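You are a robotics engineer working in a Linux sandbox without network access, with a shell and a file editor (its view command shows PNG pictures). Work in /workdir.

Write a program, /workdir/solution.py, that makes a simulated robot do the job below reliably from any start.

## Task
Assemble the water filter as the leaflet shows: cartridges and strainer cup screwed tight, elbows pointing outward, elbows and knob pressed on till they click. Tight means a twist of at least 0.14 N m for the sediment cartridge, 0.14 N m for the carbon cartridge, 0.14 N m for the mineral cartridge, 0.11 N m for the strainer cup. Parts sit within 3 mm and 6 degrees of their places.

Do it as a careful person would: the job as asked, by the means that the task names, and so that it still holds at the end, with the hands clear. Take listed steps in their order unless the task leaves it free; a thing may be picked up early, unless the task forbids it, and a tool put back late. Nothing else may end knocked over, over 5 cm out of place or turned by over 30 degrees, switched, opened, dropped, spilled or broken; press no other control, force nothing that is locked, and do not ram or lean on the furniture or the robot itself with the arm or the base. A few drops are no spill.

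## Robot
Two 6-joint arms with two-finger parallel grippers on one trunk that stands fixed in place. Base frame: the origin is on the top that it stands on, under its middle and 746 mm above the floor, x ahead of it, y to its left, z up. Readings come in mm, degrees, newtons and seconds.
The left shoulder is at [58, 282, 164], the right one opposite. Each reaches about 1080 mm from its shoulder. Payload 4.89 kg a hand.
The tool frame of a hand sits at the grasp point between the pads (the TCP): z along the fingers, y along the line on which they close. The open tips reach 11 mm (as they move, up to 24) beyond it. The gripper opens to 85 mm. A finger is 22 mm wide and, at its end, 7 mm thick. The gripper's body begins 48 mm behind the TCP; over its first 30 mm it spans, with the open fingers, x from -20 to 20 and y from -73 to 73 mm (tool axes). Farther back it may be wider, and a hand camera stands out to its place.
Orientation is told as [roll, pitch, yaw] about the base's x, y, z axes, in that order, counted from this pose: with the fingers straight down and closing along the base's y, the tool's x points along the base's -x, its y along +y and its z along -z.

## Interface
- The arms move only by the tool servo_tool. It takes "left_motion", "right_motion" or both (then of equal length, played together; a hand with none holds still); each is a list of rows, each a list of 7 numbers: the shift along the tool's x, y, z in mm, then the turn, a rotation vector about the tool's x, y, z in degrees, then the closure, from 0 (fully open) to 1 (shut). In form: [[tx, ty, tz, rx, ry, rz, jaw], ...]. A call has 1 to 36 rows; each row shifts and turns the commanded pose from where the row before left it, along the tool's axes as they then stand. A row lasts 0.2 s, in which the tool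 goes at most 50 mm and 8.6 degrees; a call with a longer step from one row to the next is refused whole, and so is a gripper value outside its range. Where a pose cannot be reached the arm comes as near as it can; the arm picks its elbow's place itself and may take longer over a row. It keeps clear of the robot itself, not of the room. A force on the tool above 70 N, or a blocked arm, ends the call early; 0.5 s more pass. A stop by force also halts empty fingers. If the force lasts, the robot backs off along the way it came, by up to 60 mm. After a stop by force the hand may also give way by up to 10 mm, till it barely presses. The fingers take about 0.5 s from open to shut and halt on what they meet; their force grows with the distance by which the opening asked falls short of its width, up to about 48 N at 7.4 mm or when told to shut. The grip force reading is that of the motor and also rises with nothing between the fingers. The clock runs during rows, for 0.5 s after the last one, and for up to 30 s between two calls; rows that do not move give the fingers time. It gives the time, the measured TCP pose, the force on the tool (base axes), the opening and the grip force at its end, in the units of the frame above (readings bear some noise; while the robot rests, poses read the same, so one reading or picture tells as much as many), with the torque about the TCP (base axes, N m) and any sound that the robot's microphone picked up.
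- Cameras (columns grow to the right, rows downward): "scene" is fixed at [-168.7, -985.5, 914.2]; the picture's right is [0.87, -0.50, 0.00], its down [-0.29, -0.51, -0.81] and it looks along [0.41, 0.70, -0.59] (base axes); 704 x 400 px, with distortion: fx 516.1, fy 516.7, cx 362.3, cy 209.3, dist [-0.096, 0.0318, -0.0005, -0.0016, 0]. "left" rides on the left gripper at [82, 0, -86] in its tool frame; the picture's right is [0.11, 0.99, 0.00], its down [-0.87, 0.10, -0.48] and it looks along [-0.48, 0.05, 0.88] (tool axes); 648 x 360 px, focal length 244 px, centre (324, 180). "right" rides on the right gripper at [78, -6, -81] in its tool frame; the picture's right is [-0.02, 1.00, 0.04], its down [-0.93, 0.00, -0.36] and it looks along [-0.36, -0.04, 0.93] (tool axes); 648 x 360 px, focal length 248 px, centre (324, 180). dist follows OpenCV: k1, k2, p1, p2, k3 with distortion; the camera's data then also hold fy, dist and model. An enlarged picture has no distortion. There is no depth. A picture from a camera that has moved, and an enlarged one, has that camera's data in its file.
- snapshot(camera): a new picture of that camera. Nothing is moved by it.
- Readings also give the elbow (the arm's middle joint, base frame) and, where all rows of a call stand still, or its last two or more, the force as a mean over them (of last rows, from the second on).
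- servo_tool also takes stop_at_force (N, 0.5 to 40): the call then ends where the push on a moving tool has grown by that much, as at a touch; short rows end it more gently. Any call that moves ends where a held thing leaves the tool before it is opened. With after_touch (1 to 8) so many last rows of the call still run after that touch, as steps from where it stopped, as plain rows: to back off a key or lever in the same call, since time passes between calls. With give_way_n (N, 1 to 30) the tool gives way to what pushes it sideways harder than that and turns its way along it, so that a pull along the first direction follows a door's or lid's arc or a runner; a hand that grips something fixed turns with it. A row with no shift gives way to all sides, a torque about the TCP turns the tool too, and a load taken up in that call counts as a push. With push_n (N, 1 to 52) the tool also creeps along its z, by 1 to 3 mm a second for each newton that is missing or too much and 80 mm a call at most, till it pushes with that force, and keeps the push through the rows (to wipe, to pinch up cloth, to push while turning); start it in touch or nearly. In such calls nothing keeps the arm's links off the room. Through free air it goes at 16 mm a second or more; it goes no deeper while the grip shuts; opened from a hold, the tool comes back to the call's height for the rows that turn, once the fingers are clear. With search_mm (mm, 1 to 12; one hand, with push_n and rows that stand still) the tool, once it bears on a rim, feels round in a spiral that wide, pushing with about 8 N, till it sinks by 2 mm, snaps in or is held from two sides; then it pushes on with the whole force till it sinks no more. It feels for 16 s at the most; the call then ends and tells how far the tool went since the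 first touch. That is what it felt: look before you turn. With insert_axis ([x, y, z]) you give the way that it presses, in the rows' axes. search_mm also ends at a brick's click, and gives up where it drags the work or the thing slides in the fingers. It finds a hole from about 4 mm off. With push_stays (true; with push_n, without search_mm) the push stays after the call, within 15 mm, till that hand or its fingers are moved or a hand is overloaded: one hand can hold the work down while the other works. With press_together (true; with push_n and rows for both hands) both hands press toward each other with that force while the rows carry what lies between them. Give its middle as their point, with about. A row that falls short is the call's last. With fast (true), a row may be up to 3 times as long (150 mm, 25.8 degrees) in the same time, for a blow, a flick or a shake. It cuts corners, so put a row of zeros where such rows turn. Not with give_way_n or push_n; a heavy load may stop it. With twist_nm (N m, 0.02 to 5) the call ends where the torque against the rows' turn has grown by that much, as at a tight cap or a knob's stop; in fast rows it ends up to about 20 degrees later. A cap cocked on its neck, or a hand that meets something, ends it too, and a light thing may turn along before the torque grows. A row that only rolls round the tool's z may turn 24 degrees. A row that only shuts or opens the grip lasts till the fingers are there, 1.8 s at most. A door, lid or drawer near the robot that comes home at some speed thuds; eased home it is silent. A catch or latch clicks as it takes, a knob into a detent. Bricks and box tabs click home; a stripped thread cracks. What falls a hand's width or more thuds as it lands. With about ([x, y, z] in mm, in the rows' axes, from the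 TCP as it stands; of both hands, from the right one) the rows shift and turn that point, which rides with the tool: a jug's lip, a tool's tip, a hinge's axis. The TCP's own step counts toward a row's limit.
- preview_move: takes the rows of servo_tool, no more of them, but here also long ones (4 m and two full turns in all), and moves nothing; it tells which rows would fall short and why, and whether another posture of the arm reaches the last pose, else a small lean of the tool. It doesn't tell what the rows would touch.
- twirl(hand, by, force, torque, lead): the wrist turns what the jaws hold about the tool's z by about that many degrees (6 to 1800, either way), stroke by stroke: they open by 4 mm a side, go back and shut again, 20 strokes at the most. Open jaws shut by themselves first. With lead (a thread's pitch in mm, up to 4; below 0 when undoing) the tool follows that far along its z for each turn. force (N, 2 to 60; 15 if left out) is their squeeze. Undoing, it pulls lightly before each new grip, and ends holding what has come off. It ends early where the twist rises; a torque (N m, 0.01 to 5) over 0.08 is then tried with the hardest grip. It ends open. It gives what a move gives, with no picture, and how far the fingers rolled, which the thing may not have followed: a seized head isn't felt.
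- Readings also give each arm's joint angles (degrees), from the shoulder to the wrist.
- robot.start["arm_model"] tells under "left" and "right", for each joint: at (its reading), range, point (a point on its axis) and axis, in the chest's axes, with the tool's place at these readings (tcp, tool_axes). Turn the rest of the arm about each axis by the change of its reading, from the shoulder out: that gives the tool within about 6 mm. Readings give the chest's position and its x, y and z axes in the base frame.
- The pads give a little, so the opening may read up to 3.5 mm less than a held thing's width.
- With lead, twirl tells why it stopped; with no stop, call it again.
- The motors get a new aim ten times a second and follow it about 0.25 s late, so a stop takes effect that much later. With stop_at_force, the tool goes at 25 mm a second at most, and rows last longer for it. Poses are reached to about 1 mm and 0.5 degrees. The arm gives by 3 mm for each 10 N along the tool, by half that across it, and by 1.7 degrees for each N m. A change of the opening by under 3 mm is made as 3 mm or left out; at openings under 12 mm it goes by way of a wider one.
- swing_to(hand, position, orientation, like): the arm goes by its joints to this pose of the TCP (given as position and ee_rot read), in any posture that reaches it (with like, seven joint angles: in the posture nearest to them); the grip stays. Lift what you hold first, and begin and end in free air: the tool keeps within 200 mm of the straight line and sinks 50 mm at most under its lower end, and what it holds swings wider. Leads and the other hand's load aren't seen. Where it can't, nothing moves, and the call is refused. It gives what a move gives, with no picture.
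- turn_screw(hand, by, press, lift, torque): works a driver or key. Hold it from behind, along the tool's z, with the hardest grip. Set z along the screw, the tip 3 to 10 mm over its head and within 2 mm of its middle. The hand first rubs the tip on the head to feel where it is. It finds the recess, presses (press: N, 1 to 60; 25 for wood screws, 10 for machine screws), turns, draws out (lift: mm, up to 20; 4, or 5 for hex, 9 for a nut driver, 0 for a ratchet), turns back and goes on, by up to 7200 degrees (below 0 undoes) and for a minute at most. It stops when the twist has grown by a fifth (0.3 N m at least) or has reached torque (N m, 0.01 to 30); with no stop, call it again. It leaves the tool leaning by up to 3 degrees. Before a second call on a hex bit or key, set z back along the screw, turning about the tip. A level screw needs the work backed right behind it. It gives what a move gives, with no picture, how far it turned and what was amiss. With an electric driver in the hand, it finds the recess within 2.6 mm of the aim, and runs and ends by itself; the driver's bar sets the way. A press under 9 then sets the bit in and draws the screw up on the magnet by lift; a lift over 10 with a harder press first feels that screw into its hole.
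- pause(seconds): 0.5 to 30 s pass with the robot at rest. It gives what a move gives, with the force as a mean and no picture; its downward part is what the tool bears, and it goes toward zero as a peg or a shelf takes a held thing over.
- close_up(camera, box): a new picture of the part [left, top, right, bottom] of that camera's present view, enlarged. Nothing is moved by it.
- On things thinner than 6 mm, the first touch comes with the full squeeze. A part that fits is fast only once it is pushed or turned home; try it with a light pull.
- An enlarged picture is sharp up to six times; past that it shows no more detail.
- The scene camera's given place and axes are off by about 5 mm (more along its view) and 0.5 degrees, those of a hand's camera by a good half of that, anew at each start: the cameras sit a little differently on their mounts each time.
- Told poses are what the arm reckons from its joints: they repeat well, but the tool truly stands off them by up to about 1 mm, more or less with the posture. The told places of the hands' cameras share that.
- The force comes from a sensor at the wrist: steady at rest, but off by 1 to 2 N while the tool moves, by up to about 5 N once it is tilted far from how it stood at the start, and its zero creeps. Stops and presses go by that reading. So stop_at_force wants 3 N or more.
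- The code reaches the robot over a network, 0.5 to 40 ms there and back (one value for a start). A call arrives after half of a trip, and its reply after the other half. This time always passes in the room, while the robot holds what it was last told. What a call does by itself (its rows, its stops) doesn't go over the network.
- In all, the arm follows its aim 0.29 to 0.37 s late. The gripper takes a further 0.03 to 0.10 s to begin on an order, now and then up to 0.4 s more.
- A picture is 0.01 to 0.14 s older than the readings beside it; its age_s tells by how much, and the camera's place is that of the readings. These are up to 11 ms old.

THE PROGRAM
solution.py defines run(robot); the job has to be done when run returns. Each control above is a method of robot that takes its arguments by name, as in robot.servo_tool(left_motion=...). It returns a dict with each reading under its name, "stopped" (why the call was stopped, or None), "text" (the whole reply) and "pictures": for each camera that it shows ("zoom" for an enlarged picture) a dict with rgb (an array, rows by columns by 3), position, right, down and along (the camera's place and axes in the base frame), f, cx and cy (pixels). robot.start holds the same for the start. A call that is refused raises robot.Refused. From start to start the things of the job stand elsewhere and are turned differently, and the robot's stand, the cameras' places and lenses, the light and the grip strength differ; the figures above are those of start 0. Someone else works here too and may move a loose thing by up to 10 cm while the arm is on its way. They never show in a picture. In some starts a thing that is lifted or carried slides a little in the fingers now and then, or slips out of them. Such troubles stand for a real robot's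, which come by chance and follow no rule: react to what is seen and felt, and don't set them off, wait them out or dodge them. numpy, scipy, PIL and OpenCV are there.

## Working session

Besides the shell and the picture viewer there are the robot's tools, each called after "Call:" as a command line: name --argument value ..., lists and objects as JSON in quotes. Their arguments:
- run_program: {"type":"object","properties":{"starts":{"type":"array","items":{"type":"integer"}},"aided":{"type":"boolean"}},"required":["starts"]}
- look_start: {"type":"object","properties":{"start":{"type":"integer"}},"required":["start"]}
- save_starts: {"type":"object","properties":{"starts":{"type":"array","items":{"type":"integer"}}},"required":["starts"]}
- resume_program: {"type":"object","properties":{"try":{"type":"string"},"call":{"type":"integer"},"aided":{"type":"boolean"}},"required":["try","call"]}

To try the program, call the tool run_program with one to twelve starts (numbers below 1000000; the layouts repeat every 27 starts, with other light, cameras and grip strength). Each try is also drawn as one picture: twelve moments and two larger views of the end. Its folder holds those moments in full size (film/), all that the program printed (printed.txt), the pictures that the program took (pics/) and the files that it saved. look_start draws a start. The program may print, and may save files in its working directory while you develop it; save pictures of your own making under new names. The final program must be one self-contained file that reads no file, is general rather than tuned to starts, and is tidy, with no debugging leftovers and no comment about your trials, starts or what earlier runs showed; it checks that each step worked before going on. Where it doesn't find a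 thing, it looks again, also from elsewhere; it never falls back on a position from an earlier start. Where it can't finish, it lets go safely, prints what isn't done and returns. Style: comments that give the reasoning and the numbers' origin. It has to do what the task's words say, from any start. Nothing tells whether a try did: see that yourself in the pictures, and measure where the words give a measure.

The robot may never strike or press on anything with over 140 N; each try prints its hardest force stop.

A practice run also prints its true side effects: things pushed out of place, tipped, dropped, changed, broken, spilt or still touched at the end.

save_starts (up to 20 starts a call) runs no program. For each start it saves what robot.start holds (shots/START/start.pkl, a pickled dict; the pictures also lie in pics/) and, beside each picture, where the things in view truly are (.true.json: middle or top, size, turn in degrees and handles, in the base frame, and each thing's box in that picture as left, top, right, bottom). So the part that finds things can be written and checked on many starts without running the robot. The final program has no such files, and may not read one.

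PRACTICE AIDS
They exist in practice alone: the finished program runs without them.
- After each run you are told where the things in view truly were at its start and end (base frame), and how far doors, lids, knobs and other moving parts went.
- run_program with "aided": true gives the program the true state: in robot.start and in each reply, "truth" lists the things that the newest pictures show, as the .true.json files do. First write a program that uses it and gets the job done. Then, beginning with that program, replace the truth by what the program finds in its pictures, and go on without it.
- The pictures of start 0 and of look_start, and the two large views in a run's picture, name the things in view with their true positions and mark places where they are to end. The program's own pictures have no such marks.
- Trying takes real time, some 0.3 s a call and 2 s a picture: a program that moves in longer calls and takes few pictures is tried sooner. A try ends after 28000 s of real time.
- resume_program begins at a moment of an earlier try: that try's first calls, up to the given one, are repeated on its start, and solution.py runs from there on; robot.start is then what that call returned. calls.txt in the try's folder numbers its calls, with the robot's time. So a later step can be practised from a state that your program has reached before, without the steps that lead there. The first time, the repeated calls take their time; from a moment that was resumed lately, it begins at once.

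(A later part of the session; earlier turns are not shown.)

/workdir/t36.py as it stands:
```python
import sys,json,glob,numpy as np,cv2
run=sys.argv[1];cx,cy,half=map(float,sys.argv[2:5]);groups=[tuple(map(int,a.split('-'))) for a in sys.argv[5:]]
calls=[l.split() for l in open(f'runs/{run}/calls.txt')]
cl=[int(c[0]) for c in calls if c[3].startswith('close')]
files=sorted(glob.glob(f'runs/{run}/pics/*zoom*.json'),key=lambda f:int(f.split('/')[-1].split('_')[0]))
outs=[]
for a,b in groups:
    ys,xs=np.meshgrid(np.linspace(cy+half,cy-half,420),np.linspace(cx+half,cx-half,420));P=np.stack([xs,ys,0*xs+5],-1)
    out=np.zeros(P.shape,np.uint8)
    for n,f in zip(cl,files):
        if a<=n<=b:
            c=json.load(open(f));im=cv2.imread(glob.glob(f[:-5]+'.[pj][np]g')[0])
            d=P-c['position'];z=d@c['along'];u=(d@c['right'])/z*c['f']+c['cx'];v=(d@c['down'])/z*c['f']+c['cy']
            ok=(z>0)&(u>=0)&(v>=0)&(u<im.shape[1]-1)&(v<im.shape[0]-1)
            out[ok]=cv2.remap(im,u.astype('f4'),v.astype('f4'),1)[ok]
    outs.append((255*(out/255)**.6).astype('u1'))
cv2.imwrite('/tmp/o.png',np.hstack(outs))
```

```bash
cd /workdir; python t36.py 061_start612 170 400 140 283-350 365-430 1000-1080 1770-1850; sed -n '1,/^class Planner/p' src/50_plan.py
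```

```text
# ---------------------------------------------------------------------------
# Grips
# ---------------------------------------------------------------------------

HOVER = 65.0  # how far back along the fingers a hand waits and looks before it closes in
LIFT = 30.0  # loads rise and sink this far straight up and down
LEAST_GAP = 1.3  # the arm's and the cameras' errors together
LEAST_BITE = 3.0  # a round part that is caught nearer to the pads' edge shoots out
STANDING, LYING = 0, 90  # leans of a part
# From roomy to tight: how far the hand keeps off other things, and each pad off the part.
ALLOWANCES = ((4, 6), (1.5, 4), (0, 3), (-4, 2.5))


def within_pad(from_tips):
    """How far inside a pad's outline (22 by 38 mm) these points lie, seen along the tool's y."""
    return np.minimum(11 - np.abs(from_tips[:, 0]), 19 - np.abs(from_tips[:, 2] + 19))


class Grip:
    """A way to hold a thing: `hold` is its frame in the tool's. The fingers come up to it with
    `slack` on each side of its width."""

    def __init__(self, hold, width, slack, is_sure=True):
        self.hold, self.width, self.is_sure = hold, width, is_sure
        self.opening = min(width + 2 * slack, FULL_OPENING)

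    def tool(self, frame, back=0.0):
        """The tool's pose for the part in this frame, drawn back along the fingers."""
        return frame @ inverse(self.hold) @ pose(place=-back * Z)

    def narrowed(self):
        """To let go of a part on the crowded manifold, the fingers open by 3 mm a side only."""
        return Grip(self.hold, self.width, 3)

    def passes_over(self, thing, room):
        """Whether the open hand gets into this grip without touching the part."""
        part, gripper = Obstacles(thing.moved_to(self.hold).solids()), room.gripper(self.opening)
        return all(part.gap(gripper - [0, 0, back, 0]) > LEAST_GAP for back in (0, 12, 30))

    def fits_in(self, room, frame, gap=LEAST_GAP):
        """Whether there is room to come, close and lift; or, backward, to set down and leave."""
        stations = ([(self.tool(frame), self.width)]
                    + [(self.tool(frame, back), self.opening) for back in (0, HOVER, 12, 32)]
                    + [(shifted(self.tool(frame), up * Z), self.width) for up in (LIFT, LIFT / 2)])
        return all(room.gap_at(*station) >= gap for station in stations)


def pinch(thing, turn, point, inset, slack):
    """The grip whose fingertips reach `inset` beyond this point of the part. It isn't sure if a
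    collar or spout is only just caught or only just missed."""
    from_tips = (thing.scale * (thing.shape.surface - point)) @ turn - inset * Z
    inner, pinched, outer = (np.r_[0, from_tips[within_pad(from_tips) > depth, 1]]
                             for depth in (1, -1, -3))
    width = np.ptp(pinched)
    centring = [0, -(pinched.min() + pinched.max()) / 2, tip_reach(width) - inset]
    return Grip(pose(turn.T, centring - thing.scale * point @ turn), width, slack,
                is_sure=np.ptp(outer) - np.ptp(inner) < 3)


def grip_turn(roll, lean, flip):
    """The tool's axes in a part's: it closes across the part's axis, along its x turned by roll,
    and leans from pointing at the part's foot."""
    return rot(Z, roll) @ rot(X, lean) @ rot(Z, flip) @ DOWN


def top_grips(thing, slack):
    """Grips from straight above, as mounting wants them. An elbow is taken by its back and the end
    of its spout: only so does the hand fit beside the cartridges."""
    part = thing.shape
    for roll in range(0, 360, 15 if part.spout is None else 180):
        yield pinch(thing, grip_turn(roll, 0, 90), part.grip_heights[0] * Z, part.inset, slack)


def slanted_grips(thing, slack, lean):
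    """All other grips, best first, for a part that is to be set down at this lean. The hand
    should slant about as far one way when it takes it as the other way when it sets it down."""
    part, ground, options = thing.shape, thing.surface()[:, 2].min(), []
    rolls = range(0, 180, 15) if part.spout is None else (-8, 0, 8, 90)
    angles = itertools.product(rolls, np.arange(-180, 180, 7.5), (90, -90))
    ways = [(turn, height * Z, rank) for turn in itertools.starmap(grip_turn, angles)
            for rank, height in enumerate(part.grip_heights)]
    if part.height() * thing.scale < FULL_OPENING - 2 * slack:
        # End to end; the flat ends also hold off centre, which keeps the pads off a board's edge.
        turns = [rot(Z, roll) @ rot(X, flip) for roll in range(0, 360, 15) for flip in (90, -90)]
        ways += [(turn, part.height() / 2 * Z + aside * turn[:, 0], 3)
                 for turn in turns for aside in (0, 5, -5)]
    upright_flanks = (part.flanks[:, 5] > 0.9) & (np.abs(part.flanks[:, 7]) < 0.1)
    least_bite = LEAST_BITE if part is MESH else max(LEAST_BITE, slack - 1.5)  # the mesh is thin
    for turn, point, rank in ways:
        across, closing, pointing = (thing.frame[:3, :3] @ turn).T
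        skew, slant = abs(angle_between(closing, Z) - 90), angle_between(pointing, -Z)
        slant_after = angle_between(turn[:, 2], -upward(part, turn[:, 2], lean))
        if skew > 40 or max(slant, slant_after) > 70:
            continue
        # The fingertips' lowest corner stays 2 mm above what the part rests on.
        spare = thing.at(point)[2] - ground - 2 - 11 * abs(across[2]) - 20 * abs(closing[2])
        axis = thing.scale * (part.flanks[upright_flanks, :3] - point) @ turn
        for inset in np.arange(min(part.inset, spare / abs(pointing[2])), -8, -3):
            bite = min(within_pad(axis - inset * Z).max(), 8)
            if part.spout is not None and abs(turn[0, 1]) > 0.9 and point[2] > 14:
                spout_end = thing.scale * (SPOUT_END - point) @ turn - inset * Z
                bite = min(bite, within_pad(spout_end[None])[0] + 2)  # a flat end needs less
            if bite > least_bite:
                cost = skew / 12 + (slant ** 2 + slant_after ** 2) / 900 + 0.5 * rank - 0.5 * bite
                options.append((cost - 0.01 * inset, turn, point, inset))
    grips = (pinch(thing, *option, slack) for _, *option in sorted(options, key=lambda o: o[0]))
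    return (grip for grip in grips if grip.is_sure)


def shoves(thing, direction):
    """Ways to set the shut fingers just behind a part so as to push it: upright and low if there
    is room, else leaning, aside or higher up."""
    axes = rot(Z, heading(direction))
    points, middle = thing.surface() @ axes, thing.middle() @ axes
    tips = lattice(spaced(-11, 11, 6), (-13, 0, 13), tip_reach(0) - spaced(0, 38, 6))
    leans = [np.eye(3), rot(X, 25), rot(X, -25), rot(Y, 25), rot(Y, -25)]
    heights = np.arange(points[:, 2].min() + 2, points[:, 2].max() - 5, 5)
    yaws = (180, 90, -90, 0)
    for lean, aside, height, yaw in itertools.product(leans, (0, 7, -7), heights, yaws):
        turn = lean @ rot(Z, yaw) @ DOWN
        fingers = tips @ turn.T
        place = np.array([0, middle[1] + aside - fingers[fingers[:, 2].argsort()[:15], 1].mean(),
                          height - fingers[:, 2].min()])
        apart = points[:, None] - (fingers + place)
        meet = np.linalg.norm(apart[..., 1:], axis=-1) < 7
        if meet.any():
            tool = pose(axes) @ pose(turn, place + (apart[meet][:, 0].min() - 3) * X)
            yield Grip(inverse(tool) @ thing.frame, 0, 0)


def upward(part, pointing, lean):
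    """What is up, in the part's axes, once fingers that point this way have set it down."""
    if lean == STANDING:
        return Z
    if part.spout is None:
        return unit(-pointing * [1, 1, 0] + 1e-6 * X)
    return min(ELBOW_SIDES, key=lambda rest: rest[2] @ pointing)[2]


# ---------------------------------------------------------------------------
# Choosing a hand, a grip and a place
# ---------------------------------------------------------------------------

class Move:
    """A hand takes a thing with a grip and brings it into the frame `goal`. By its kind, it is to
    "mount" it there, to "put" it down, or to "slide" it there. The other arm meanwhile rests with
    its first joint at `swivel`."""

    def __init__(self, kind, thing, stance, grip, goal):
        self.kind, self.thing, self.grip, self.goal = kind, thing, grip, goal
        self.hand, self.swivel = stance


class Planner:
```

View /tmp/o.png

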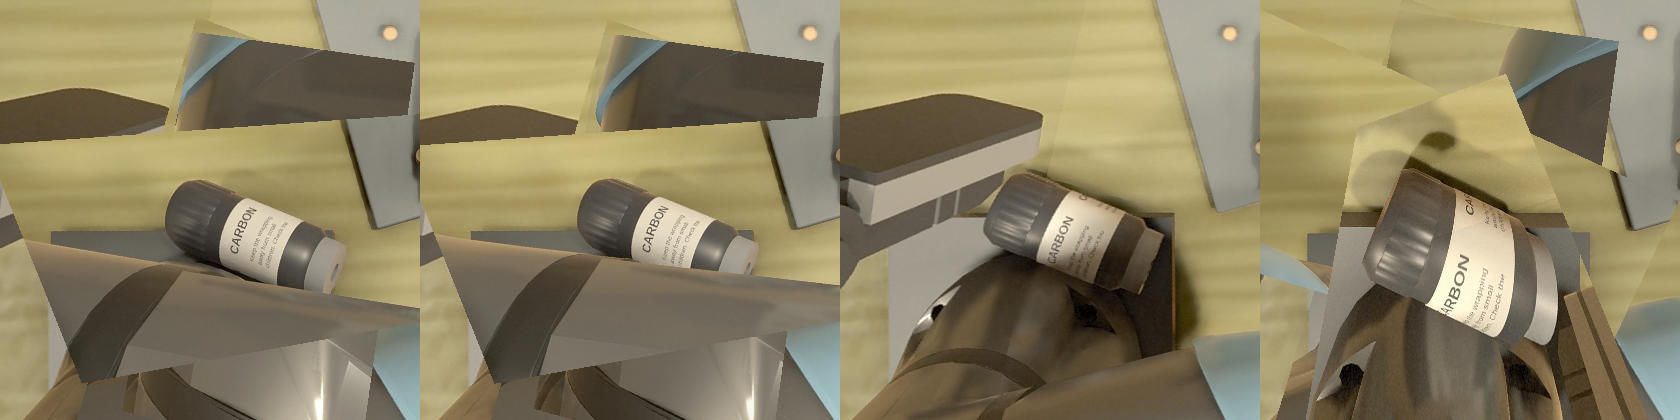

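```bash
cd /workdir; cat drop3.py; cat fake.py
```

```text
# parts that rolled till they met something; pushes are blocked and deflected by obstacles
from fake import *
import fake
def settle(T,t,O):
    while O.distances(t.surface()).min()>0.5: t=t.moved_to(shifted(t.frame,-0.4*Z))
    return t
def glide(T,t,d,n,deflect):
    O=Obstacles(T.obstacles(t.shape)+mast()+feet());ok=lambda m:O.distances(m.surface()).min()>-0.15;hit=False
    for _ in range(int(n)):
        for a in (0,15,-15,30,-30,45,-45)[:7 if deflect else 1]:
            m=t.moved_to(shifted(t.frame,rot(Z,a)@d/np.cos(np.radians(a))))
            if ok(m): t=settle(T,m,O);break
        else: hit=True;break
    return t,hit
SL={}
def case(n):
    d=np.random.default_rng(n);L=str(d.integers(27));T=table(L);k=n%8;p=PARTS[k];f='/tmp/slid%s.npy'%L
    if not os.path.exists(f): np.save(f,T.things[MANIFOLD].frame if leaves_room(T,lens,T.things[MANIFOLD].frame,3) else next(manifold_slides(T,lens)).goal)
    T.note(T.things[MANIFOLD].moved_to(np.load(f)))
    T.mounted=list(PARTS[:k]);t=T.things[p];T.note(t);R=p.rests();O=Obstacles(T.obstacles(p)+mast()+feet())
    while True:
        turn=R[d.integers(len(R))]
        if p.spout is not None and d.random()<.3: turn=rot(Z,d.uniform(0,360))@rot(Y,93)@rot(Z,d.uniform(82,278))
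        if d.random()<.7 and abs(turn[2,2])<.5: turn=rot(Z,heading(T.things[MANIFOLD].frame[:3,0])-heading(turn[:,2])+90*d.integers(4)+d.normal(0,2))@turn
        s=d.random();xy=s*T.seated(p).middle()+(1-s)*t.middle()+d.uniform(0,90)*rot(Z,d.uniform(0,360))[0]
        m=t.moved_to(shifted(t.resting(turn),[*xy[:2],T.height()+40]))
        if O.distances(np.r_[m.surface(),[m.middle()]]).min()<0.5: continue
        way=unit(np.cross(turn[:,2],Z))*d.choice([-1,1]) if abs(turn[2,2])<.5 else rot(Z,d.uniform(0,360))[0]
        m,hit=glide(T,settle(T,m,O),way,100,False)
        z=m.surface()[:,2].min()-T.height()
        under=O.distances(m.surface()).min(0)<0.8;c=m.surface()[under]
        if hit and len(c) and np.linalg.norm((c-m.middle())[:,:2],axis=1).min()<(26 if k<3 else 15): T.note(m);return T,p,z
_s=Handling.slide
def slide(s,thing):
    _s(s,thing);v=(s.move.goal-thing.frame)[:3,3];s.table.surveyed=True;out('%d'%np.linalg.norm(v))
    if s.part is not MANIFOLD: s.table.note(glide(s.table,thing,unit(v),np.linalg.norm(v)-3,True)[0])
Handling.slide=slide
class Stop(Exception): pass
if __name__=='__main__':
  for n in (range(*map(int,sys.argv[1].split('-'))) if '-' in sys.argv[1] else map(int,sys.argv[1:])):
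    T,p,z=case(n);R=Robot();F=Fitter(R);F.table.__dict__=T.__dict__;G['p']=None
    out('%d %s z%d'%(n,T.things[p].middle()[:2].round().astype(int),z));G['t']=t0=time.process_time()
    try:
        for _ in range(8):
            F.advance(p,0)
            if p in F.table.mounted: out(' ok');break
        else: out(' LOOP')
    except Setback as e: out(' FAIL '+p.name[:4])
    out(' %.0fs\n'%(time.process_time()-t0))
# kinematic dry run of the whole job: fake.py layout[:seed] ...
from dev import *
S=lib('99');from sol import *
SH=shapes(S);lens={'left':np.array([82,0,-86.]),'right':np.array([78,-6,-81.])}
class Robot:
    class Refused(Exception): pass
    def __init__(s):
        s.t={h:tool_pose(h,resting_joints()) for h in HANDS};s.w={h:85. for h in HANDS};s.start=s.read();s.rows=0
        s.start['pictures']={h:dict(position=carry(s.t[h],lens[h]),right=s.t[h][:3,:3]@[0,1,0],down=s.t[h][:3,:3]@[-.9,0,-.436],along=s.t[h][:3,:3]@[-.436,0,.9],f=245,rgb=np.zeros((360,648,3))) for h in HANDS}
    def read(s):
        r=dict(stopped=None,text='')
        for h in HANDS: r.update({h+'_position':s.t[h][:3,3],h+'_ee_rot':Rotation.from_matrix(s.t[h][:3,:3]@DOWN).as_euler('xyz',degrees=True),h+'_gripper_width':s.w[h],h+'_contact_force':[0,0,0],h+'_torque':[0,0,0]})
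        for h in HANDS:
            q=joints_for(h,s.t[h])
            if q is not None: r[h+'_joint angles']=np.insert(q,2,0)
        return r
    def servo_tool(s,**k):
        h='left' if 'left_motion' in k else 'right'
        for r in k[h+'_motion']: s.t[h]=s.t[h]@pose(rot_by(np.array(r[3:6])),r[:3]);s.w[h]=85*(1-r[6]);s.rows+=1
        return s.read()
    def preview_move(s,**k): return dict(text='')
def out(x): sys.stdout.write(x);sys.stdout.flush()
def _pr(x): out('<%s>'%x);S.MOVES_PER_PART=0
S.print=_pr
def survey(s): s.table.surveyed=True
Survey.carry_out=survey;Lookout.inspect=lambda s,h,sh:s.table.things[sh];Lookout.inspect_hold=lambda s,h,held,*a,**k:held;Lookout.inspect_seat=lambda s,h,p:s.table.seated(p)
Handling.squeeze=lambda s:s.pilot.jaws(s.hand,s.grip.width);Handling.press=Handling.sink=lambda s:None
Handling.touch_down=lambda s,tool,h:s.pilot.line(s.hand,tool)
def screw(s):
    n=3*len(s.stroke_poses()[0])-3
    if n<60: out('arc%d'%n)
Handling.screw=screw;Handling.has_clicked=lambda s:True
_p=Handling.perform;G={}
def perform(s):
    m=s.move;g=m.grip;T=s.table;tl=lambda f:angle_between(g.tool(f)[:3,2],-Z);t0=time.process_time()-G['t']
    if G.get('p')!=s.part: out(' '+s.part.name[:2]+':');G['p']=s.part
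    out('%s%s%s%s%s'%(m.hand[0].upper(),m.swivel or '','' if m.kind=='mount' else 'SLIDE' if m.kind=='slide' else 's' if m.goal[2,2]>.9 else 'l','' if g.opening-g.width>11 or m.kind=='slide' else '!%.1f'%((g.opening-g.width)/2),'' if t0<8 else '[%.0fs]'%t0))
    try: _p(s)
    except NoWay: out('NOWAY');raise
    finally: G['t']=time.process_time()
Handling.perform=perform
def table(a):
    s,_,seed=a.partition(':');T=Table();T.surveyed=True
    for k,v in pickle.load(open('tables/%s.pkl'%s,'rb')).items():T.note(Thing(SH[k],*v))
    if seed:
        d=np.random.default_rng(int(seed)*100+int(s))
        for p in PARTS:
            t=T.things[p]
            for _ in range(200):
                turn=rot(Z,d.uniform(0,360))@(t.frame[:3,:3] if p.spout is None or t.lean()<5 else ELBOW_SIDES[d.integers(2)]);xy=t.middle()+d.uniform(0,100)*rot(Z,d.uniform(0,360))[0]
                on=any(Obstacles(T.things[b].solids()[:1]).distances([[*xy[:2],T.height()+5]])[0,0]<0 for b in BOARDS)
                n=t.moved_to(shifted(t.resting(turn),[*xy[:2],T.height()+on*10*T.scale()]))
                if Obstacles(T.solids(p)+mast()+feet()+T.walls()).distances(n.surface()+Z).min()>0 and xy[0]>120: T.note(n);break
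    return T
if __name__=='__main__':
  for a in sys.argv[1:]:
    S.MOVES_PER_PART=9;R=Robot();F=Fitter(R);F.table.__dict__=table(a).__dict__;F.pilot.draw_in=lambda:None
    out(a);G['t']=t0=time.process_time();F.assemble();out(' => %s %.0fs\n'%([p.name for p in F.table.loose()] or 'ok',time.process_time()-t0))
```

```bash
cd /workdir && ls && ls src && wc -l src/* solution.py && cmp solution.py old/solution_v11.py && echo same
```

```text
__pycache__
build.sh
chk.py
dev.py
dims.py
drop.py
drop2.py
drop3.py
dv.py
ed.py
exp
fake.py
grid.py
lg.sh
mem.sh
mkres.py
mktables.py
mont.py
old
ov.sh
pics
qstat.py
replay.py
risk.py
risk2.py
runs
short.sh
shots
sm.sh
solution.py
sq.py
src
start0
t1.py
t10.py
t11.py
t12.py
t13.py
t14.py
t15.py
t16.py
t17.py
t18.py
t19.py
t2.py
t20.py
t21.py
t22.py
t23.py
t24.py
t25.py
t26.py
t27.py
t28.py
t29.py
t3.py
t30.py
t31.py
t32.py
t33.py
t34.py
t35.py
t36.py
t37.py
t38.py
t39.py
t4.py
t40.py
t41.py
t42.py
t43.py
t44.py
t5.py
t6.py
t7.py
t8.py
t9.py
tab.py
tables
top.py
tri.py
vw.py
why.py
00_head.py
10_geom.py
15_solids.py
20_shapes.py
25_kit.py
30_kin.py
35_room.py
40_view.py
45_table.py
50_plan.py
60_arms.py
65_pilot.py
70_look.py
80_handle.py
90_job.py
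    14 src/00_head.py
    82 src/10_geom.py
    87 src/15_solids.py
   121 src/20_shapes.py
   129 src/25_kit.py
   118 src/30_kin.py
   139 src/35_room.py
   295 src/40_view.py
   165 src/45_table.py
   394 src/50_plan.py
   114 src/60_arms.py
    85 src/65_pilot.py
   231 src/70_look.py
   241 src/80_handle.py
    78 src/90_job.py
  2293 solution.py
  4586 total
same
```

```bash
cd /workdir && cat build.sh && cat ed.py && ls runs | tail -20 && cat runs/061_start612/printed.txt | tail -60
```

```text
# usage: build.sh [max_setbacks]  (no argument: final build)
cd /workdir; cat src/*.py > solution.py
if [ -n "$1" ]; then echo "MAX_SETBACKS=$1" >> solution.py; cat exp/spy.py >> solution.py; fi
if [ -n "$2" ]; then cat $2 >> solution.py; fi
python -m py_compile solution.py && (python -m pyflakes solution.py 2>/dev/null; true)
import glob
def rep(n,*pairs):
    f=glob.glob('/workdir/src/%s*.py'%n)[0] if n[:2].isdigit() else n;s=open(f).read()
    for a,b in zip(pairs[::2],pairs[1::2]):
        if isinstance(a,tuple):
            i=s.index(a[0]);j=s.index(a[1],i) if a[1] else len(s);s=s[:i]+b+s[j:]
        else:
            assert s.count(a)==1,(f,s.count(a),a);s=s.replace(a,b)
    open(f,'w').write(s)
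052_start584
053_start584
054_start584
055_start584
056_start584
057_start584
058_start584
059_start584
060_start594
060_start597
060_start600
060_start603
060_start606
060_start609
061_start612
061_start615
061_start618
061_start619
061_start620
061_start638
Setback: stopped in row 7 (left hand): the held thing left the tool; the commanded pose is now the measured one.
Not done: carbon cartridge, mineral cartridge, mesh strainer, strainer cup, red elbow, blue elbow, flow knob.
```

```bash
cd /workdir && cat src/00_head.py src/10_geom.py src/15_solids.py src/25_kit.py src/35_room.py
```

```text
"""Assembles the water filter in the order of its leaflet."""
import collections
import contextlib
import functools
import itertools
import math
import re
import time

import cv2
import numpy as np
from scipy.spatial.transform import Rotation

DICE = np.random.default_rng(0)  # varies a step that has to be repeated


# ---------------------------------------------------------------------------
# Poses (4 x 4 matrices in the base frame; mm and degrees throughout)
# ---------------------------------------------------------------------------

X, Y, Z = np.eye(3)
DOWN = np.diag([-1.0, 1.0, -1.0])  # the tool's axes when its orientation reads zero


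def unit(v):
    return v / np.maximum(np.linalg.norm(v, axis=-1, keepdims=True), 1e-9)


def rot_by(turn_vector):
    return cv2.Rodrigues(np.radians(turn_vector))[0]


def rot(axis, degrees):
    return rot_by(degrees * unit(np.asarray(axis, float)))


def pose(turn=np.eye(3), place=(0, 0, 0)):
    frame = np.eye(4)
    frame[:3, :3], frame[:3, 3] = turn, place
    return frame


def inverse(frame):
    return pose(frame[:3, :3].T, -frame[:3, :3].T @ frame[:3, 3])


def carry(frame, points):
    """Points given in a frame, told in the frame's parent."""
    return np.asarray(points, float) @ frame[:3, :3].T + frame[:3, 3]


def shifted(frame, by):
    return pose(frame[:3, :3], frame[:3, 3] + by)


def turned(frame, turn, about):
    return pose(turn @ frame[:3, :3], about + turn @ (frame[:3, 3] - about))


def turn_vector(turn):
    return Rotation.from_matrix(turn).as_rotvec(degrees=True)


def angle_between(a, b):
    return math.degrees(math.acos(np.clip(unit(a) @ unit(b), -1, 1)))


def turn_onto(a, b):
    """The smallest turn that takes direction a to direction b."""
    return rot(np.cross(a, b), angle_between(a, b))


def heading(v):
    return math.degrees(math.atan2(v[1], v[0]))


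def wrapped(degrees):
    return (degrees + 180) % 360 - 180


def lattice(*axes):
    return np.stack(np.meshgrid(*axes, indexing="ij"), -1).reshape(-1, len(axes)).astype(float)


def spaced(low, high, step):
    """Even steps from low to high, both included, none longer than step."""
    return np.linspace(low, high, math.ceil(np.linalg.norm(np.subtract(high, low)) / step) + 1)


def straight(start, goal, step, turn):
    """Poses from start to goal, at most `step` mm and `turn` degrees apart."""
    shift = goal[:3, 3] - start[:3, 3]
    spin = turn_vector(goal[:3, :3] @ start[:3, :3].T)
    count = max(1, math.ceil(max(np.linalg.norm(shift) / step, np.linalg.norm(spin) / turn)))
    return [pose(rot_by(share * spin) @ start[:3, :3],
                 start[:3, 3] + share * shift) for share in np.linspace(0, 1, count + 1)]


# ---------------------------------------------------------------------------
# Solids: what is in the way of a hand or of a line of sight
# ---------------------------------------------------------------------------

FAR = 3000.0


class Solid:
    """A box whose upright edges are rounded by `radius` and that is padded all round by `skin`.
    With no length and width it is a cylinder (radius) or a capsule (skin). Lines of sight see a
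    cylinder as a cone whose radius grows by `taper` for each mm of height."""

    def __init__(self, frame, half, radius=0.0, skin=0.0, taper=0.0):
        self.frame, self.half = frame, np.array(half, float)
        self.radius, self.skin, self.taper = radius, skin, taper

    def placed(self, frame, scale=1.0, padding=0.0):
        return Solid(frame @ pose(self.frame[:3, :3], scale * self.frame[:3, 3]), scale * self.half,
                     scale * self.radius, scale * self.skin + padding, self.taper)


def block(frame, low, high):
    return Solid(frame @ pose(place=np.add(low, high) / 2), np.subtract(high, low) / 2)


def drum(frame, radius, low, high, taper=0.0):
    return Solid(frame @ pose(place=(low + high) / 2 * Z), (high - low) / 2 * Z, radius, 0, taper)


def rod(a, b, radius):
    along = unit(b - a)
    across = unit(np.cross(along, [0.3, 0.5, 0.7]))
    frame = pose(np.c_[across, np.cross(along, across), along], (a + b) / 2)
    return Solid(frame, np.linalg.norm(b - a) / 2 * Z, skin=radius)


def corner_distance(a, b):
    return np.sqrt(np.maximum(a, 0) ** 2 + np.maximum(b, 0) ** 2) + np.minimum(np.maximum(a, b), 0)


class Obstacles:
    """Many solids, packed so that one array operation deals with all of them."""

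    def __init__(self, solids):
        self.axes = np.array([s.frame[:3, :3] for s in solids], np.float32)
        self.origin = np.array([s.frame[:3, 3] @ s.frame[:3, :3] for s in solids], np.float32)
        self.half = np.array([s.half for s in solids], np.float32)
        self.radius, self.skin, self.taper = np.array(
            [(s.radius, s.skin, s.taper) for s in solids], np.float32).T

    def distances(self, points, which=slice(None)):
        """Signed distance of each solid (rows) to each point (columns)."""
        local = np.asarray(points, np.float32) @ self.axes[which] - self.origin[which, None]
        over = np.abs(local) - self.half[which, None]
        flat = corner_distance(over[..., 0], over[..., 1]) - self.radius[which, None]
        return corner_distance(flat, over[..., 2]) - self.skin[which, None]

    def gap(self, balls, enough=30.0):
        """The least room between these balls (x, y, z, radius) and the solids, up to `enough`."""
        middle = balls[:, :3].mean(axis=0)
        extent = (np.linalg.norm(balls[:, :3] - middle, axis=1) + balls[:, 3]).max()
        near = self.distances(middle[None])[:, 0] < extent + enough
        if not near.any():
            return enough
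        return min(enough, float((self.distances(balls[:, :3], near) - balls[:, 3]).min()))

    def hide(self, points, eyes, shrink=0.1):
        """Which points a solid hides from their eyes. Solids shrink a little, so that points on
        their surface stay in sight."""
        start = np.asarray(points, np.float32) @ self.axes - self.origin[:, None]
        way = np.asarray(eyes - points, np.float32) @ self.axes + np.float32(1e-6)
        is_round = ~self.half[:, :2].any(axis=1)
        extent = self.half + self.skin[:, None] - shrink + np.outer(is_round, [FAR, FAR, 0])
        middle, spread = -start / way, extent[:, None].astype(np.float32) / np.abs(way)
        enter = np.maximum.reduce([*(middle - spread).T, 0 * middle.T[0]]).T
        leave = np.minimum.reduce([*(middle + spread).T, 0 * middle.T[0] + 1]).T
        # Along the line, (distance from the axis)^2 - (the cone's radius)^2 is a t^2 + 2 b t + c.
        girth = np.where(is_round, self.radius + self.skin - shrink, 2 * FAR)[:, None]
        girth = girth + self.taper[:, None] * start[..., 2]
        growth = self.taper[:, None] * way[..., 2]
        a = way[..., 0] ** 2 + way[..., 1] ** 2 - growth ** 2
        b = start[..., 0] * way[..., 0] + start[..., 1] * way[..., 1] - girth * growth
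        c = start[..., 0] ** 2 + start[..., 1] ** 2 - girth ** 2
        t = np.array([enter, leave, np.clip(-b / np.maximum(a, 1e-6), enter, leave)])
        return ((enter < leave) & ((a * t + 2 * b) * t + c < 0).any(axis=0)).any(axis=0)


# ---------------------------------------------------------------------------
# The kit. Its sizes, at scale 1, were measured in close-ups.
# ---------------------------------------------------------------------------

DECK = 34.0  # height of the manifold's top
DISC = 2.0  # thickness of the coloured discs on it
BOARD_TOP = 10.0
# The manifold's studs: x, y, radius, height; and the radius and colour of the disc round each.
STUDS = [(-80, 28, 5.3, 15, 29, "yellow"), (0, 28, 5.3, 15, 29, "black"),
         (80, 28, 5.3, 15, 29, "green"), (-102, -42, 4.8, 14.5, 16, "red"),
         (102, -42, 4.8, 14.5, 16, "blue"), (36, -42, 3.3, 12.3, 12, "grey")]
SPOUT_END = np.array([22.1, 0, 27.5])  # on an elbow
# An elbow lies on its collar and its head, with the spout down to one side or straight up.
ELBOW_SIDES = [rot(Y, lean) @ rot(Z, roll) for lean, roll in ((94, 82), (94, -82), (92, 180))]


class Part(Shape):
    """A loose part. Its foot goes to `seat` on the manifold, where it is "screwed", "pressed" or
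    just "set". Less than `entry` above that, it has got past the rim of its port. Fingers may take
    it at the `grip_heights`; the first is best, with their tips `inset` beyond it."""

    def __init__(self, name, spacing, seat, fastening, entry, grip_heights, inset):
        super().__init__(name, spacing)
        self.seat, self.fastening, self.entry = np.array(seat), fastening, entry
        self.grip_heights, self.inset = grip_heights, inset
        self.spout = None  # if it has one, along its x: the heading wanted on the manifold

    def rests(self):
        """The ways in which it comes to rest, close enough together for a fit to take over."""
        yaws = [rot(Z, yaw) for yaw in range(0, 360, 12)]
        ends = [np.eye(3)] if self is MESH else [np.eye(3), rot(Y, 180)]
        if self.spout is None:
            return ends + [yaw @ rot(X, 90) for yaw in yaws]
        return [yaw @ rest for yaw in yaws for rest in ends + ELBOW_SIDES]


def cartridge(name, colour, x):
    part = Part(f"{name} cartridge", 4, (x, 28, DECK + DISC + 1), "screwed",
                entry=11.2, grip_heights=(96, 78, 55, 32), inset=12)
    part.add_turned(pose(), [(7, 0, None), (19.8, 0, "grey"), (19.8, 13.2, colour),
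                             (24.2, 18, colour), (24.2, 29.8, "white"), (24.2, 70.2, colour),
                             (24.5, 104, colour), (21, 110, colour), (0, 110, None)])
    return part


def mesh():
    part = Part("mesh strainer", 1.5, (-36, -42, DECK), "set",
                entry=5, grip_heights=(25, 16), inset=7)
    part.add_turned(pose(), [(0, 0, "white"), (5.7, 0, None), (7, 1.4, "white"), (7, 5, "grey"),
                             (7, 27, "white"), (7, 30.6, None), (5.7, 32, "white"), (0, 32, None)])
    return part


def cup():
    part = Part("strainer cup", 2, (-36, -42, DECK), "screwed",
                entry=8.5, grip_heights=(30, 21), inset=11)
    part.add_turned(pose(), [(12, 0, None), (16.8, 0, "grey"), (16.8, 12, None), (16, 12, None),
                             (15.9, 35, "grey"), (15.9, 40.2, None), (13.5, 42, "grey"),
                             (0, 42, None)])
    return part


def elbow(colour, x):
    part = Part(f"{colour} elbow", 2, (x, -42, DECK + DISC), "pressed",
                entry=6, grip_heights=(28, 24, 20, 6), inset=10)
    part.add_turned(pose(), [(5.3, 0, colour), (11.3, 0, colour), (11.3, 14, None),
                             (9.7, 14, colour), (9.7, 34.6, colour), (6.4, 38, colour),
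                             (0, 38, None)])
    part.add_turned(pose(rot(Y, 90), SPOUT_END * Z), [
        (7.8, 5, colour), (7.8, 19.3, None), (6.8, 19.3, None), (6.8, 22.1, None), (0, 22.1, None)])
    part.spout = 0 if x > 0 else 180
    return part


def knob():
    part = Part("flow knob", 2, (36, -42, DECK + DISC), "pressed",
                entry=6, grip_heights=(20, 16), inset=9)
    part.add_turned(pose(), [(0, 0, "teal"), (11, 0, "teal"), (11, 11.2, "teal"),
                             (14.7, 11.2, "teal"), (14.9, 23.4, None), (13.1, 26, "teal"),
                             (0, 26, None)])
    return part


def manifold():
    shape = Shape("manifold", 3)
    shape.add_slab(pose(place=31.5 * Z), 129.7, 69.7, 31.5)  # its rounded rim shows at this height
    shape.surface = shape.edges[:, :3] * [132 / 129.7, 72 / 69.7, 0]
    shape.solids += [block(pose(), (-126, -66, 0), (126, 66, DECK)),
                     block(pose(), (-132, -72, 0), (132, 72, 6))]
    shape.add_spots(lattice(np.arange(-120, 121, 20), [-13], [DECK]), "white")
    for x, y, radius, height, disc, colour in STUDS:
        shape.add_turned(pose(place=(x, y, DECK)), [
            (disc, 0, None), (disc, DISC, colour), (radius, DISC, None), (radius, height, None),
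            (0, height, None)])
    shape.add_turned(pose(place=(-36, -42, DECK)),
                     [(11.6, 0, None), (11.6, 10.4, None), (8.5, 10.4, None)])
    return shape


def board(name, half_x, half_y, pegs):
    shape = Shape(name, 4)
    shape.add_slab(pose(place=BOARD_TOP * Z), half_x, half_y, BOARD_TOP)
    shape.add_spots(lattice(spaced(8 - half_x, half_x - 8, 25), spaced(8 - half_y, half_y - 8, 25),
                            [BOARD_TOP]), "grey")
    for x, y, radius in pegs:
        shape.add_turned(pose(place=(x, y, BOARD_TOP)),
                         [(radius, 0, None), (radius, 7, None), (0, 7, None)])
    return shape


def leaflet():
    """An A3 sheet that leans back by 30 degrees, with steps for the stand behind it."""
    shape, sheet = Shape("leaflet", 6), pose(rot(X, 60), (0, 75, 135))
    shape.add_slab(sheet, 210, 150, 20)
    shape.add_spots(carry(sheet, lattice(spaced(-200, 200, 25), [-140, 0, 140], [0])), "grey")
    shape.solids += [block(pose(), (-210, front, 0), (210, 195, 1.7 * front))
                     for front in range(20, 141, 30)]
    return shape


MANIFOLD, LEAFLET, MESH, CUP = manifold(), leaflet(), mesh(), cup()
BOARDS = (board("cartridge board", 45, 120, [(0, -80, 4.5), (0, 0, 4.5), (0, 80, 4.5)]),
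          board("fittings board", 75, 105, [(30, 70, 4), (-35, -70, 4), (35, 0, 12)]))
# In the leaflet's order.
PARTS = (cartridge("sediment", "yellow", -80), cartridge("carbon", "black", 0),
         cartridge("mineral", "green", 80), MESH, CUP, elbow("red", -102), elbow("blue", 102),
         knob())


# ---------------------------------------------------------------------------
# Keeping clear: what one arm must not meet, and ways round it
# ---------------------------------------------------------------------------

SELF_MARGIN = 22.0  # preview_move reports a shortfall from about this near to the other links
LINK_MARGIN = 10.0  # the rims of the wrist's housings stand out of the capsules by this much
TALLEST = 135.0  # the top of a large cartridge that stands on its board
CRUISE = TALLEST + 55  # for the TCP, so that the fingers pass above that at any slant
CEILING = 765.0  # a shelf hangs on the wall from about 780 mm up


def resting_joints(swivel=0.0):
    """Folded back over its own foot with the hand turned outward, an arm leaves the table free."""
    return np.array([swivel, -45.0, 105.0, 60.0, 128.0, 0.0])


def mast():
    """The post between the arms, with its bracket and the mast that leans back from it."""
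    return [drum(pose(), 64, -20, 60), drum(pose(), 50, 0, 110),
            block(pose(), (-120, -37, 85), (76, 37, 122)),
            rod(np.array([15.0, 0, 110]), np.array([-220.0, 0, 820]), 42)]


def feet():
    """The arms' feet on their plates."""
    places = [pose(place=MIRROR[hand] @ ARM_ROOT * [1, 1, 0]) for hand in HANDS]
    return [solid for place in places for solid in (
        drum(place, 64 + SELF_MARGIN, 0, 250), drum(place, 78 + SELF_MARGIN, 0, 50),
        block(place, (-100, -100, -20), (100, 100, 2)))]


class Room:
    """What stands round one arm: the things on the table, the robot and the other arm."""

    def __init__(self, hand, things, lenses, other_joints):
        self.hand, self.lens, other = hand, lenses[hand], OTHER[hand]
        tool = tool_pose(other, other_joints)
        other_arm = [rod(*link) for link in arm_links(other, other_joints)]
        other_arm += [block(tool, low, high)
                      for low, high, _ in gripper_boxes(FULL_OPENING, lenses[other])]
        other_arm.append(drum(tool, 40, -200, -96))
        fixed = mast() + [solid.placed(pose(), padding=SELF_MARGIN) for solid in other_arm]
        shelf = block(pose(), (250, -FAR, CEILING), (FAR, FAR, FAR))
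        self.obstacles = Obstacles(things + fixed + feet() + [shelf])
        # The shoulder swings round low enough to meet a standing cartridge, but never the table.
        self.by_shoulder = Obstacles([solid for solid in things if solid.half[0] < FAR] + fixed)
        self.grippers, self.gaps = {}, {}

    def gripper(self, opening):
        key = round(opening * 2) / 2
        if key not in self.grippers:
            self.grippers[key] = gripper_points(key, self.lens)
        return self.grippers[key]

    def gap(self, joints, opening, load=None):
        """The least room left round arm, gripper and load (balls in the tool's axes). The robot
        guards its own links, so a little room beyond their margin counts threefold."""
        if joints is None:
            return -FAR
        links, tool = arm_links(self.hand, joints), tool_pose(self.hand, joints)
        own_arm = [rod(a, b, radius + SELF_MARGIN) for a, b, radius in links[:4]]
        gap = min(self.by_shoulder.gap(link_balls(links[:3])),
                  self.obstacles.gap(link_balls(links[3:])) - LINK_MARGIN,
                  3 * Obstacles(own_arm[:2]).gap(link_balls(links[4:])))
        if gap < -SELF_MARGIN:
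            return gap
        gripper, own_arm = self.gripper(opening), Obstacles(own_arm)
        fingers = gripper[:, 3] == 0
        for group in (gripper[fingers], gripper[~fingers], load):
            if group is not None:
                balls = np.c_[carry(tool, group[:, :3]), group[:, 3]]
                gap = min(gap, self.obstacles.gap(balls, max(gap, 0)), 3 * own_arm.gap(balls, 10))
        return gap

    def gap_at(self, tool, opening):
        key = (*tool[:3, :3].round(2).flat, *tool[:3, 3].round(1), round(opening * 2))
        if key not in self.gaps:
            self.gaps[key] = self.gap(joints_for(self.hand, tool), opening)
        return self.gaps[key]

    def leg_is_clear(self, start, goal, opening, load):
        """Whether turning the joints evenly from start to goal keeps 12 mm of room, which covers
        the corners that the arm cuts. Near an end that has less, that end's room has to do."""
        ends = [tool_pose(self.hand, joints) for joints in (start, goal)]
        length = (np.linalg.norm(ends[1][:3, 3] - ends[0][:3, 3])
                  + 2.5 * np.abs(goal - start).max())  # a degree moves the camera about 2.5 mm
        first, last = (min(self.gap(joints, opening, load), 12) - 1 for joints in (start, goal))
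        shares = spaced(0, 1, 18 / max(length, 1))[1:-1]
        return all(self.gap(start + share * (goal - start), opening, load)
                   >= min(12, first + 0.05 * share * length, last + 0.05 * (1 - share) * length)
                   for share in np.r_[shares[::4], np.delete(shares, np.s_[::4])])

    def raised(self, joints, height, opening, load):
        """The joints once the tool has risen straight to this height, or as far as is free."""
        tool, least = tool_pose(self.hand, joints), min(self.gap(joints, opening, load), 12) - 1
        for rise in spaced(0, max(height - tool[2, 3], 0), 25)[1:]:
            above = joints_for(self.hand, shifted(tool, rise * Z))
            if self.gap(above, opening, load) < least:
                break
            joints = above
        return joints

    def detours(self, start, goal, opening, load):
        """Grows a tree of random legs from each end, none lower than the ends, till they join."""
        def nearest(tree, joints):
            return min(tree, key=lambda branch: np.linalg.norm(branch[-1] - joints))

        lowest = min(tool_pose(self.hand, joints)[2, 3] for joints in (start, goal))
        dice, trees = np.random.default_rng(0), ([[start]], [[goal]])
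        for spread, side in zip(np.linspace(10, 45, 400), itertools.cycle((0, 1))):
            aim = start + dice.uniform(0, 1, 6) * (goal - start) + dice.normal(0, spread, 6)
            branch = nearest(trees[side], aim)
            tool = tool_pose(self.hand, spaced(branch[-1], aim, 45)[1])
            tip = joints_for(self.hand, tool)
            if (tool[2, 3] > lowest - 20 and self.gap(tip, opening, load) > 12
                    and self.leg_is_clear(branch[-1], tip, opening, load)):
                trees[side].append([*branch, tip])
                rest = nearest(trees[1 - side], tip)
                if self.leg_is_clear(tip, rest[-1], opening, load):
                    yield [*branch, tip, *reversed(rest)][::-1 if side else 1]

    def routes(self, start, goal, opening, load=None):
        """Ways from start to goal, as joint waypoints. Since a part may have been moved unseen, an
        empty hand passes above them all. A load goes as low as it can, so as not to fall far."""
        ends = np.array([tool_pose(self.hand, joints)[:3, 3] for joints in (start, goal)])
        if math.dist(*ends) < 60 and self.leg_is_clear(start, goal, opening, load):
            yield [start, goal]
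        lowest, tops = max(ends[:, 2].min(), CRUISE if load is None else 0), [(start, goal)]
        for height in lowest + np.arange(0, 201, 40):
            a, b = (self.raised(joints, height, opening, load) for joints in tops[-1])
            if not all(self.leg_is_clear(*leg, opening, load) for leg in ((start, a), (b, goal))):
                break
            tops.append((a, b))
            if self.leg_is_clear(a, b, opening, load):
                yield [start, a, b, goal]
        for way in self.detours(*tops[:3][-1], opening, load):
            yield [start, *way, goal]
```

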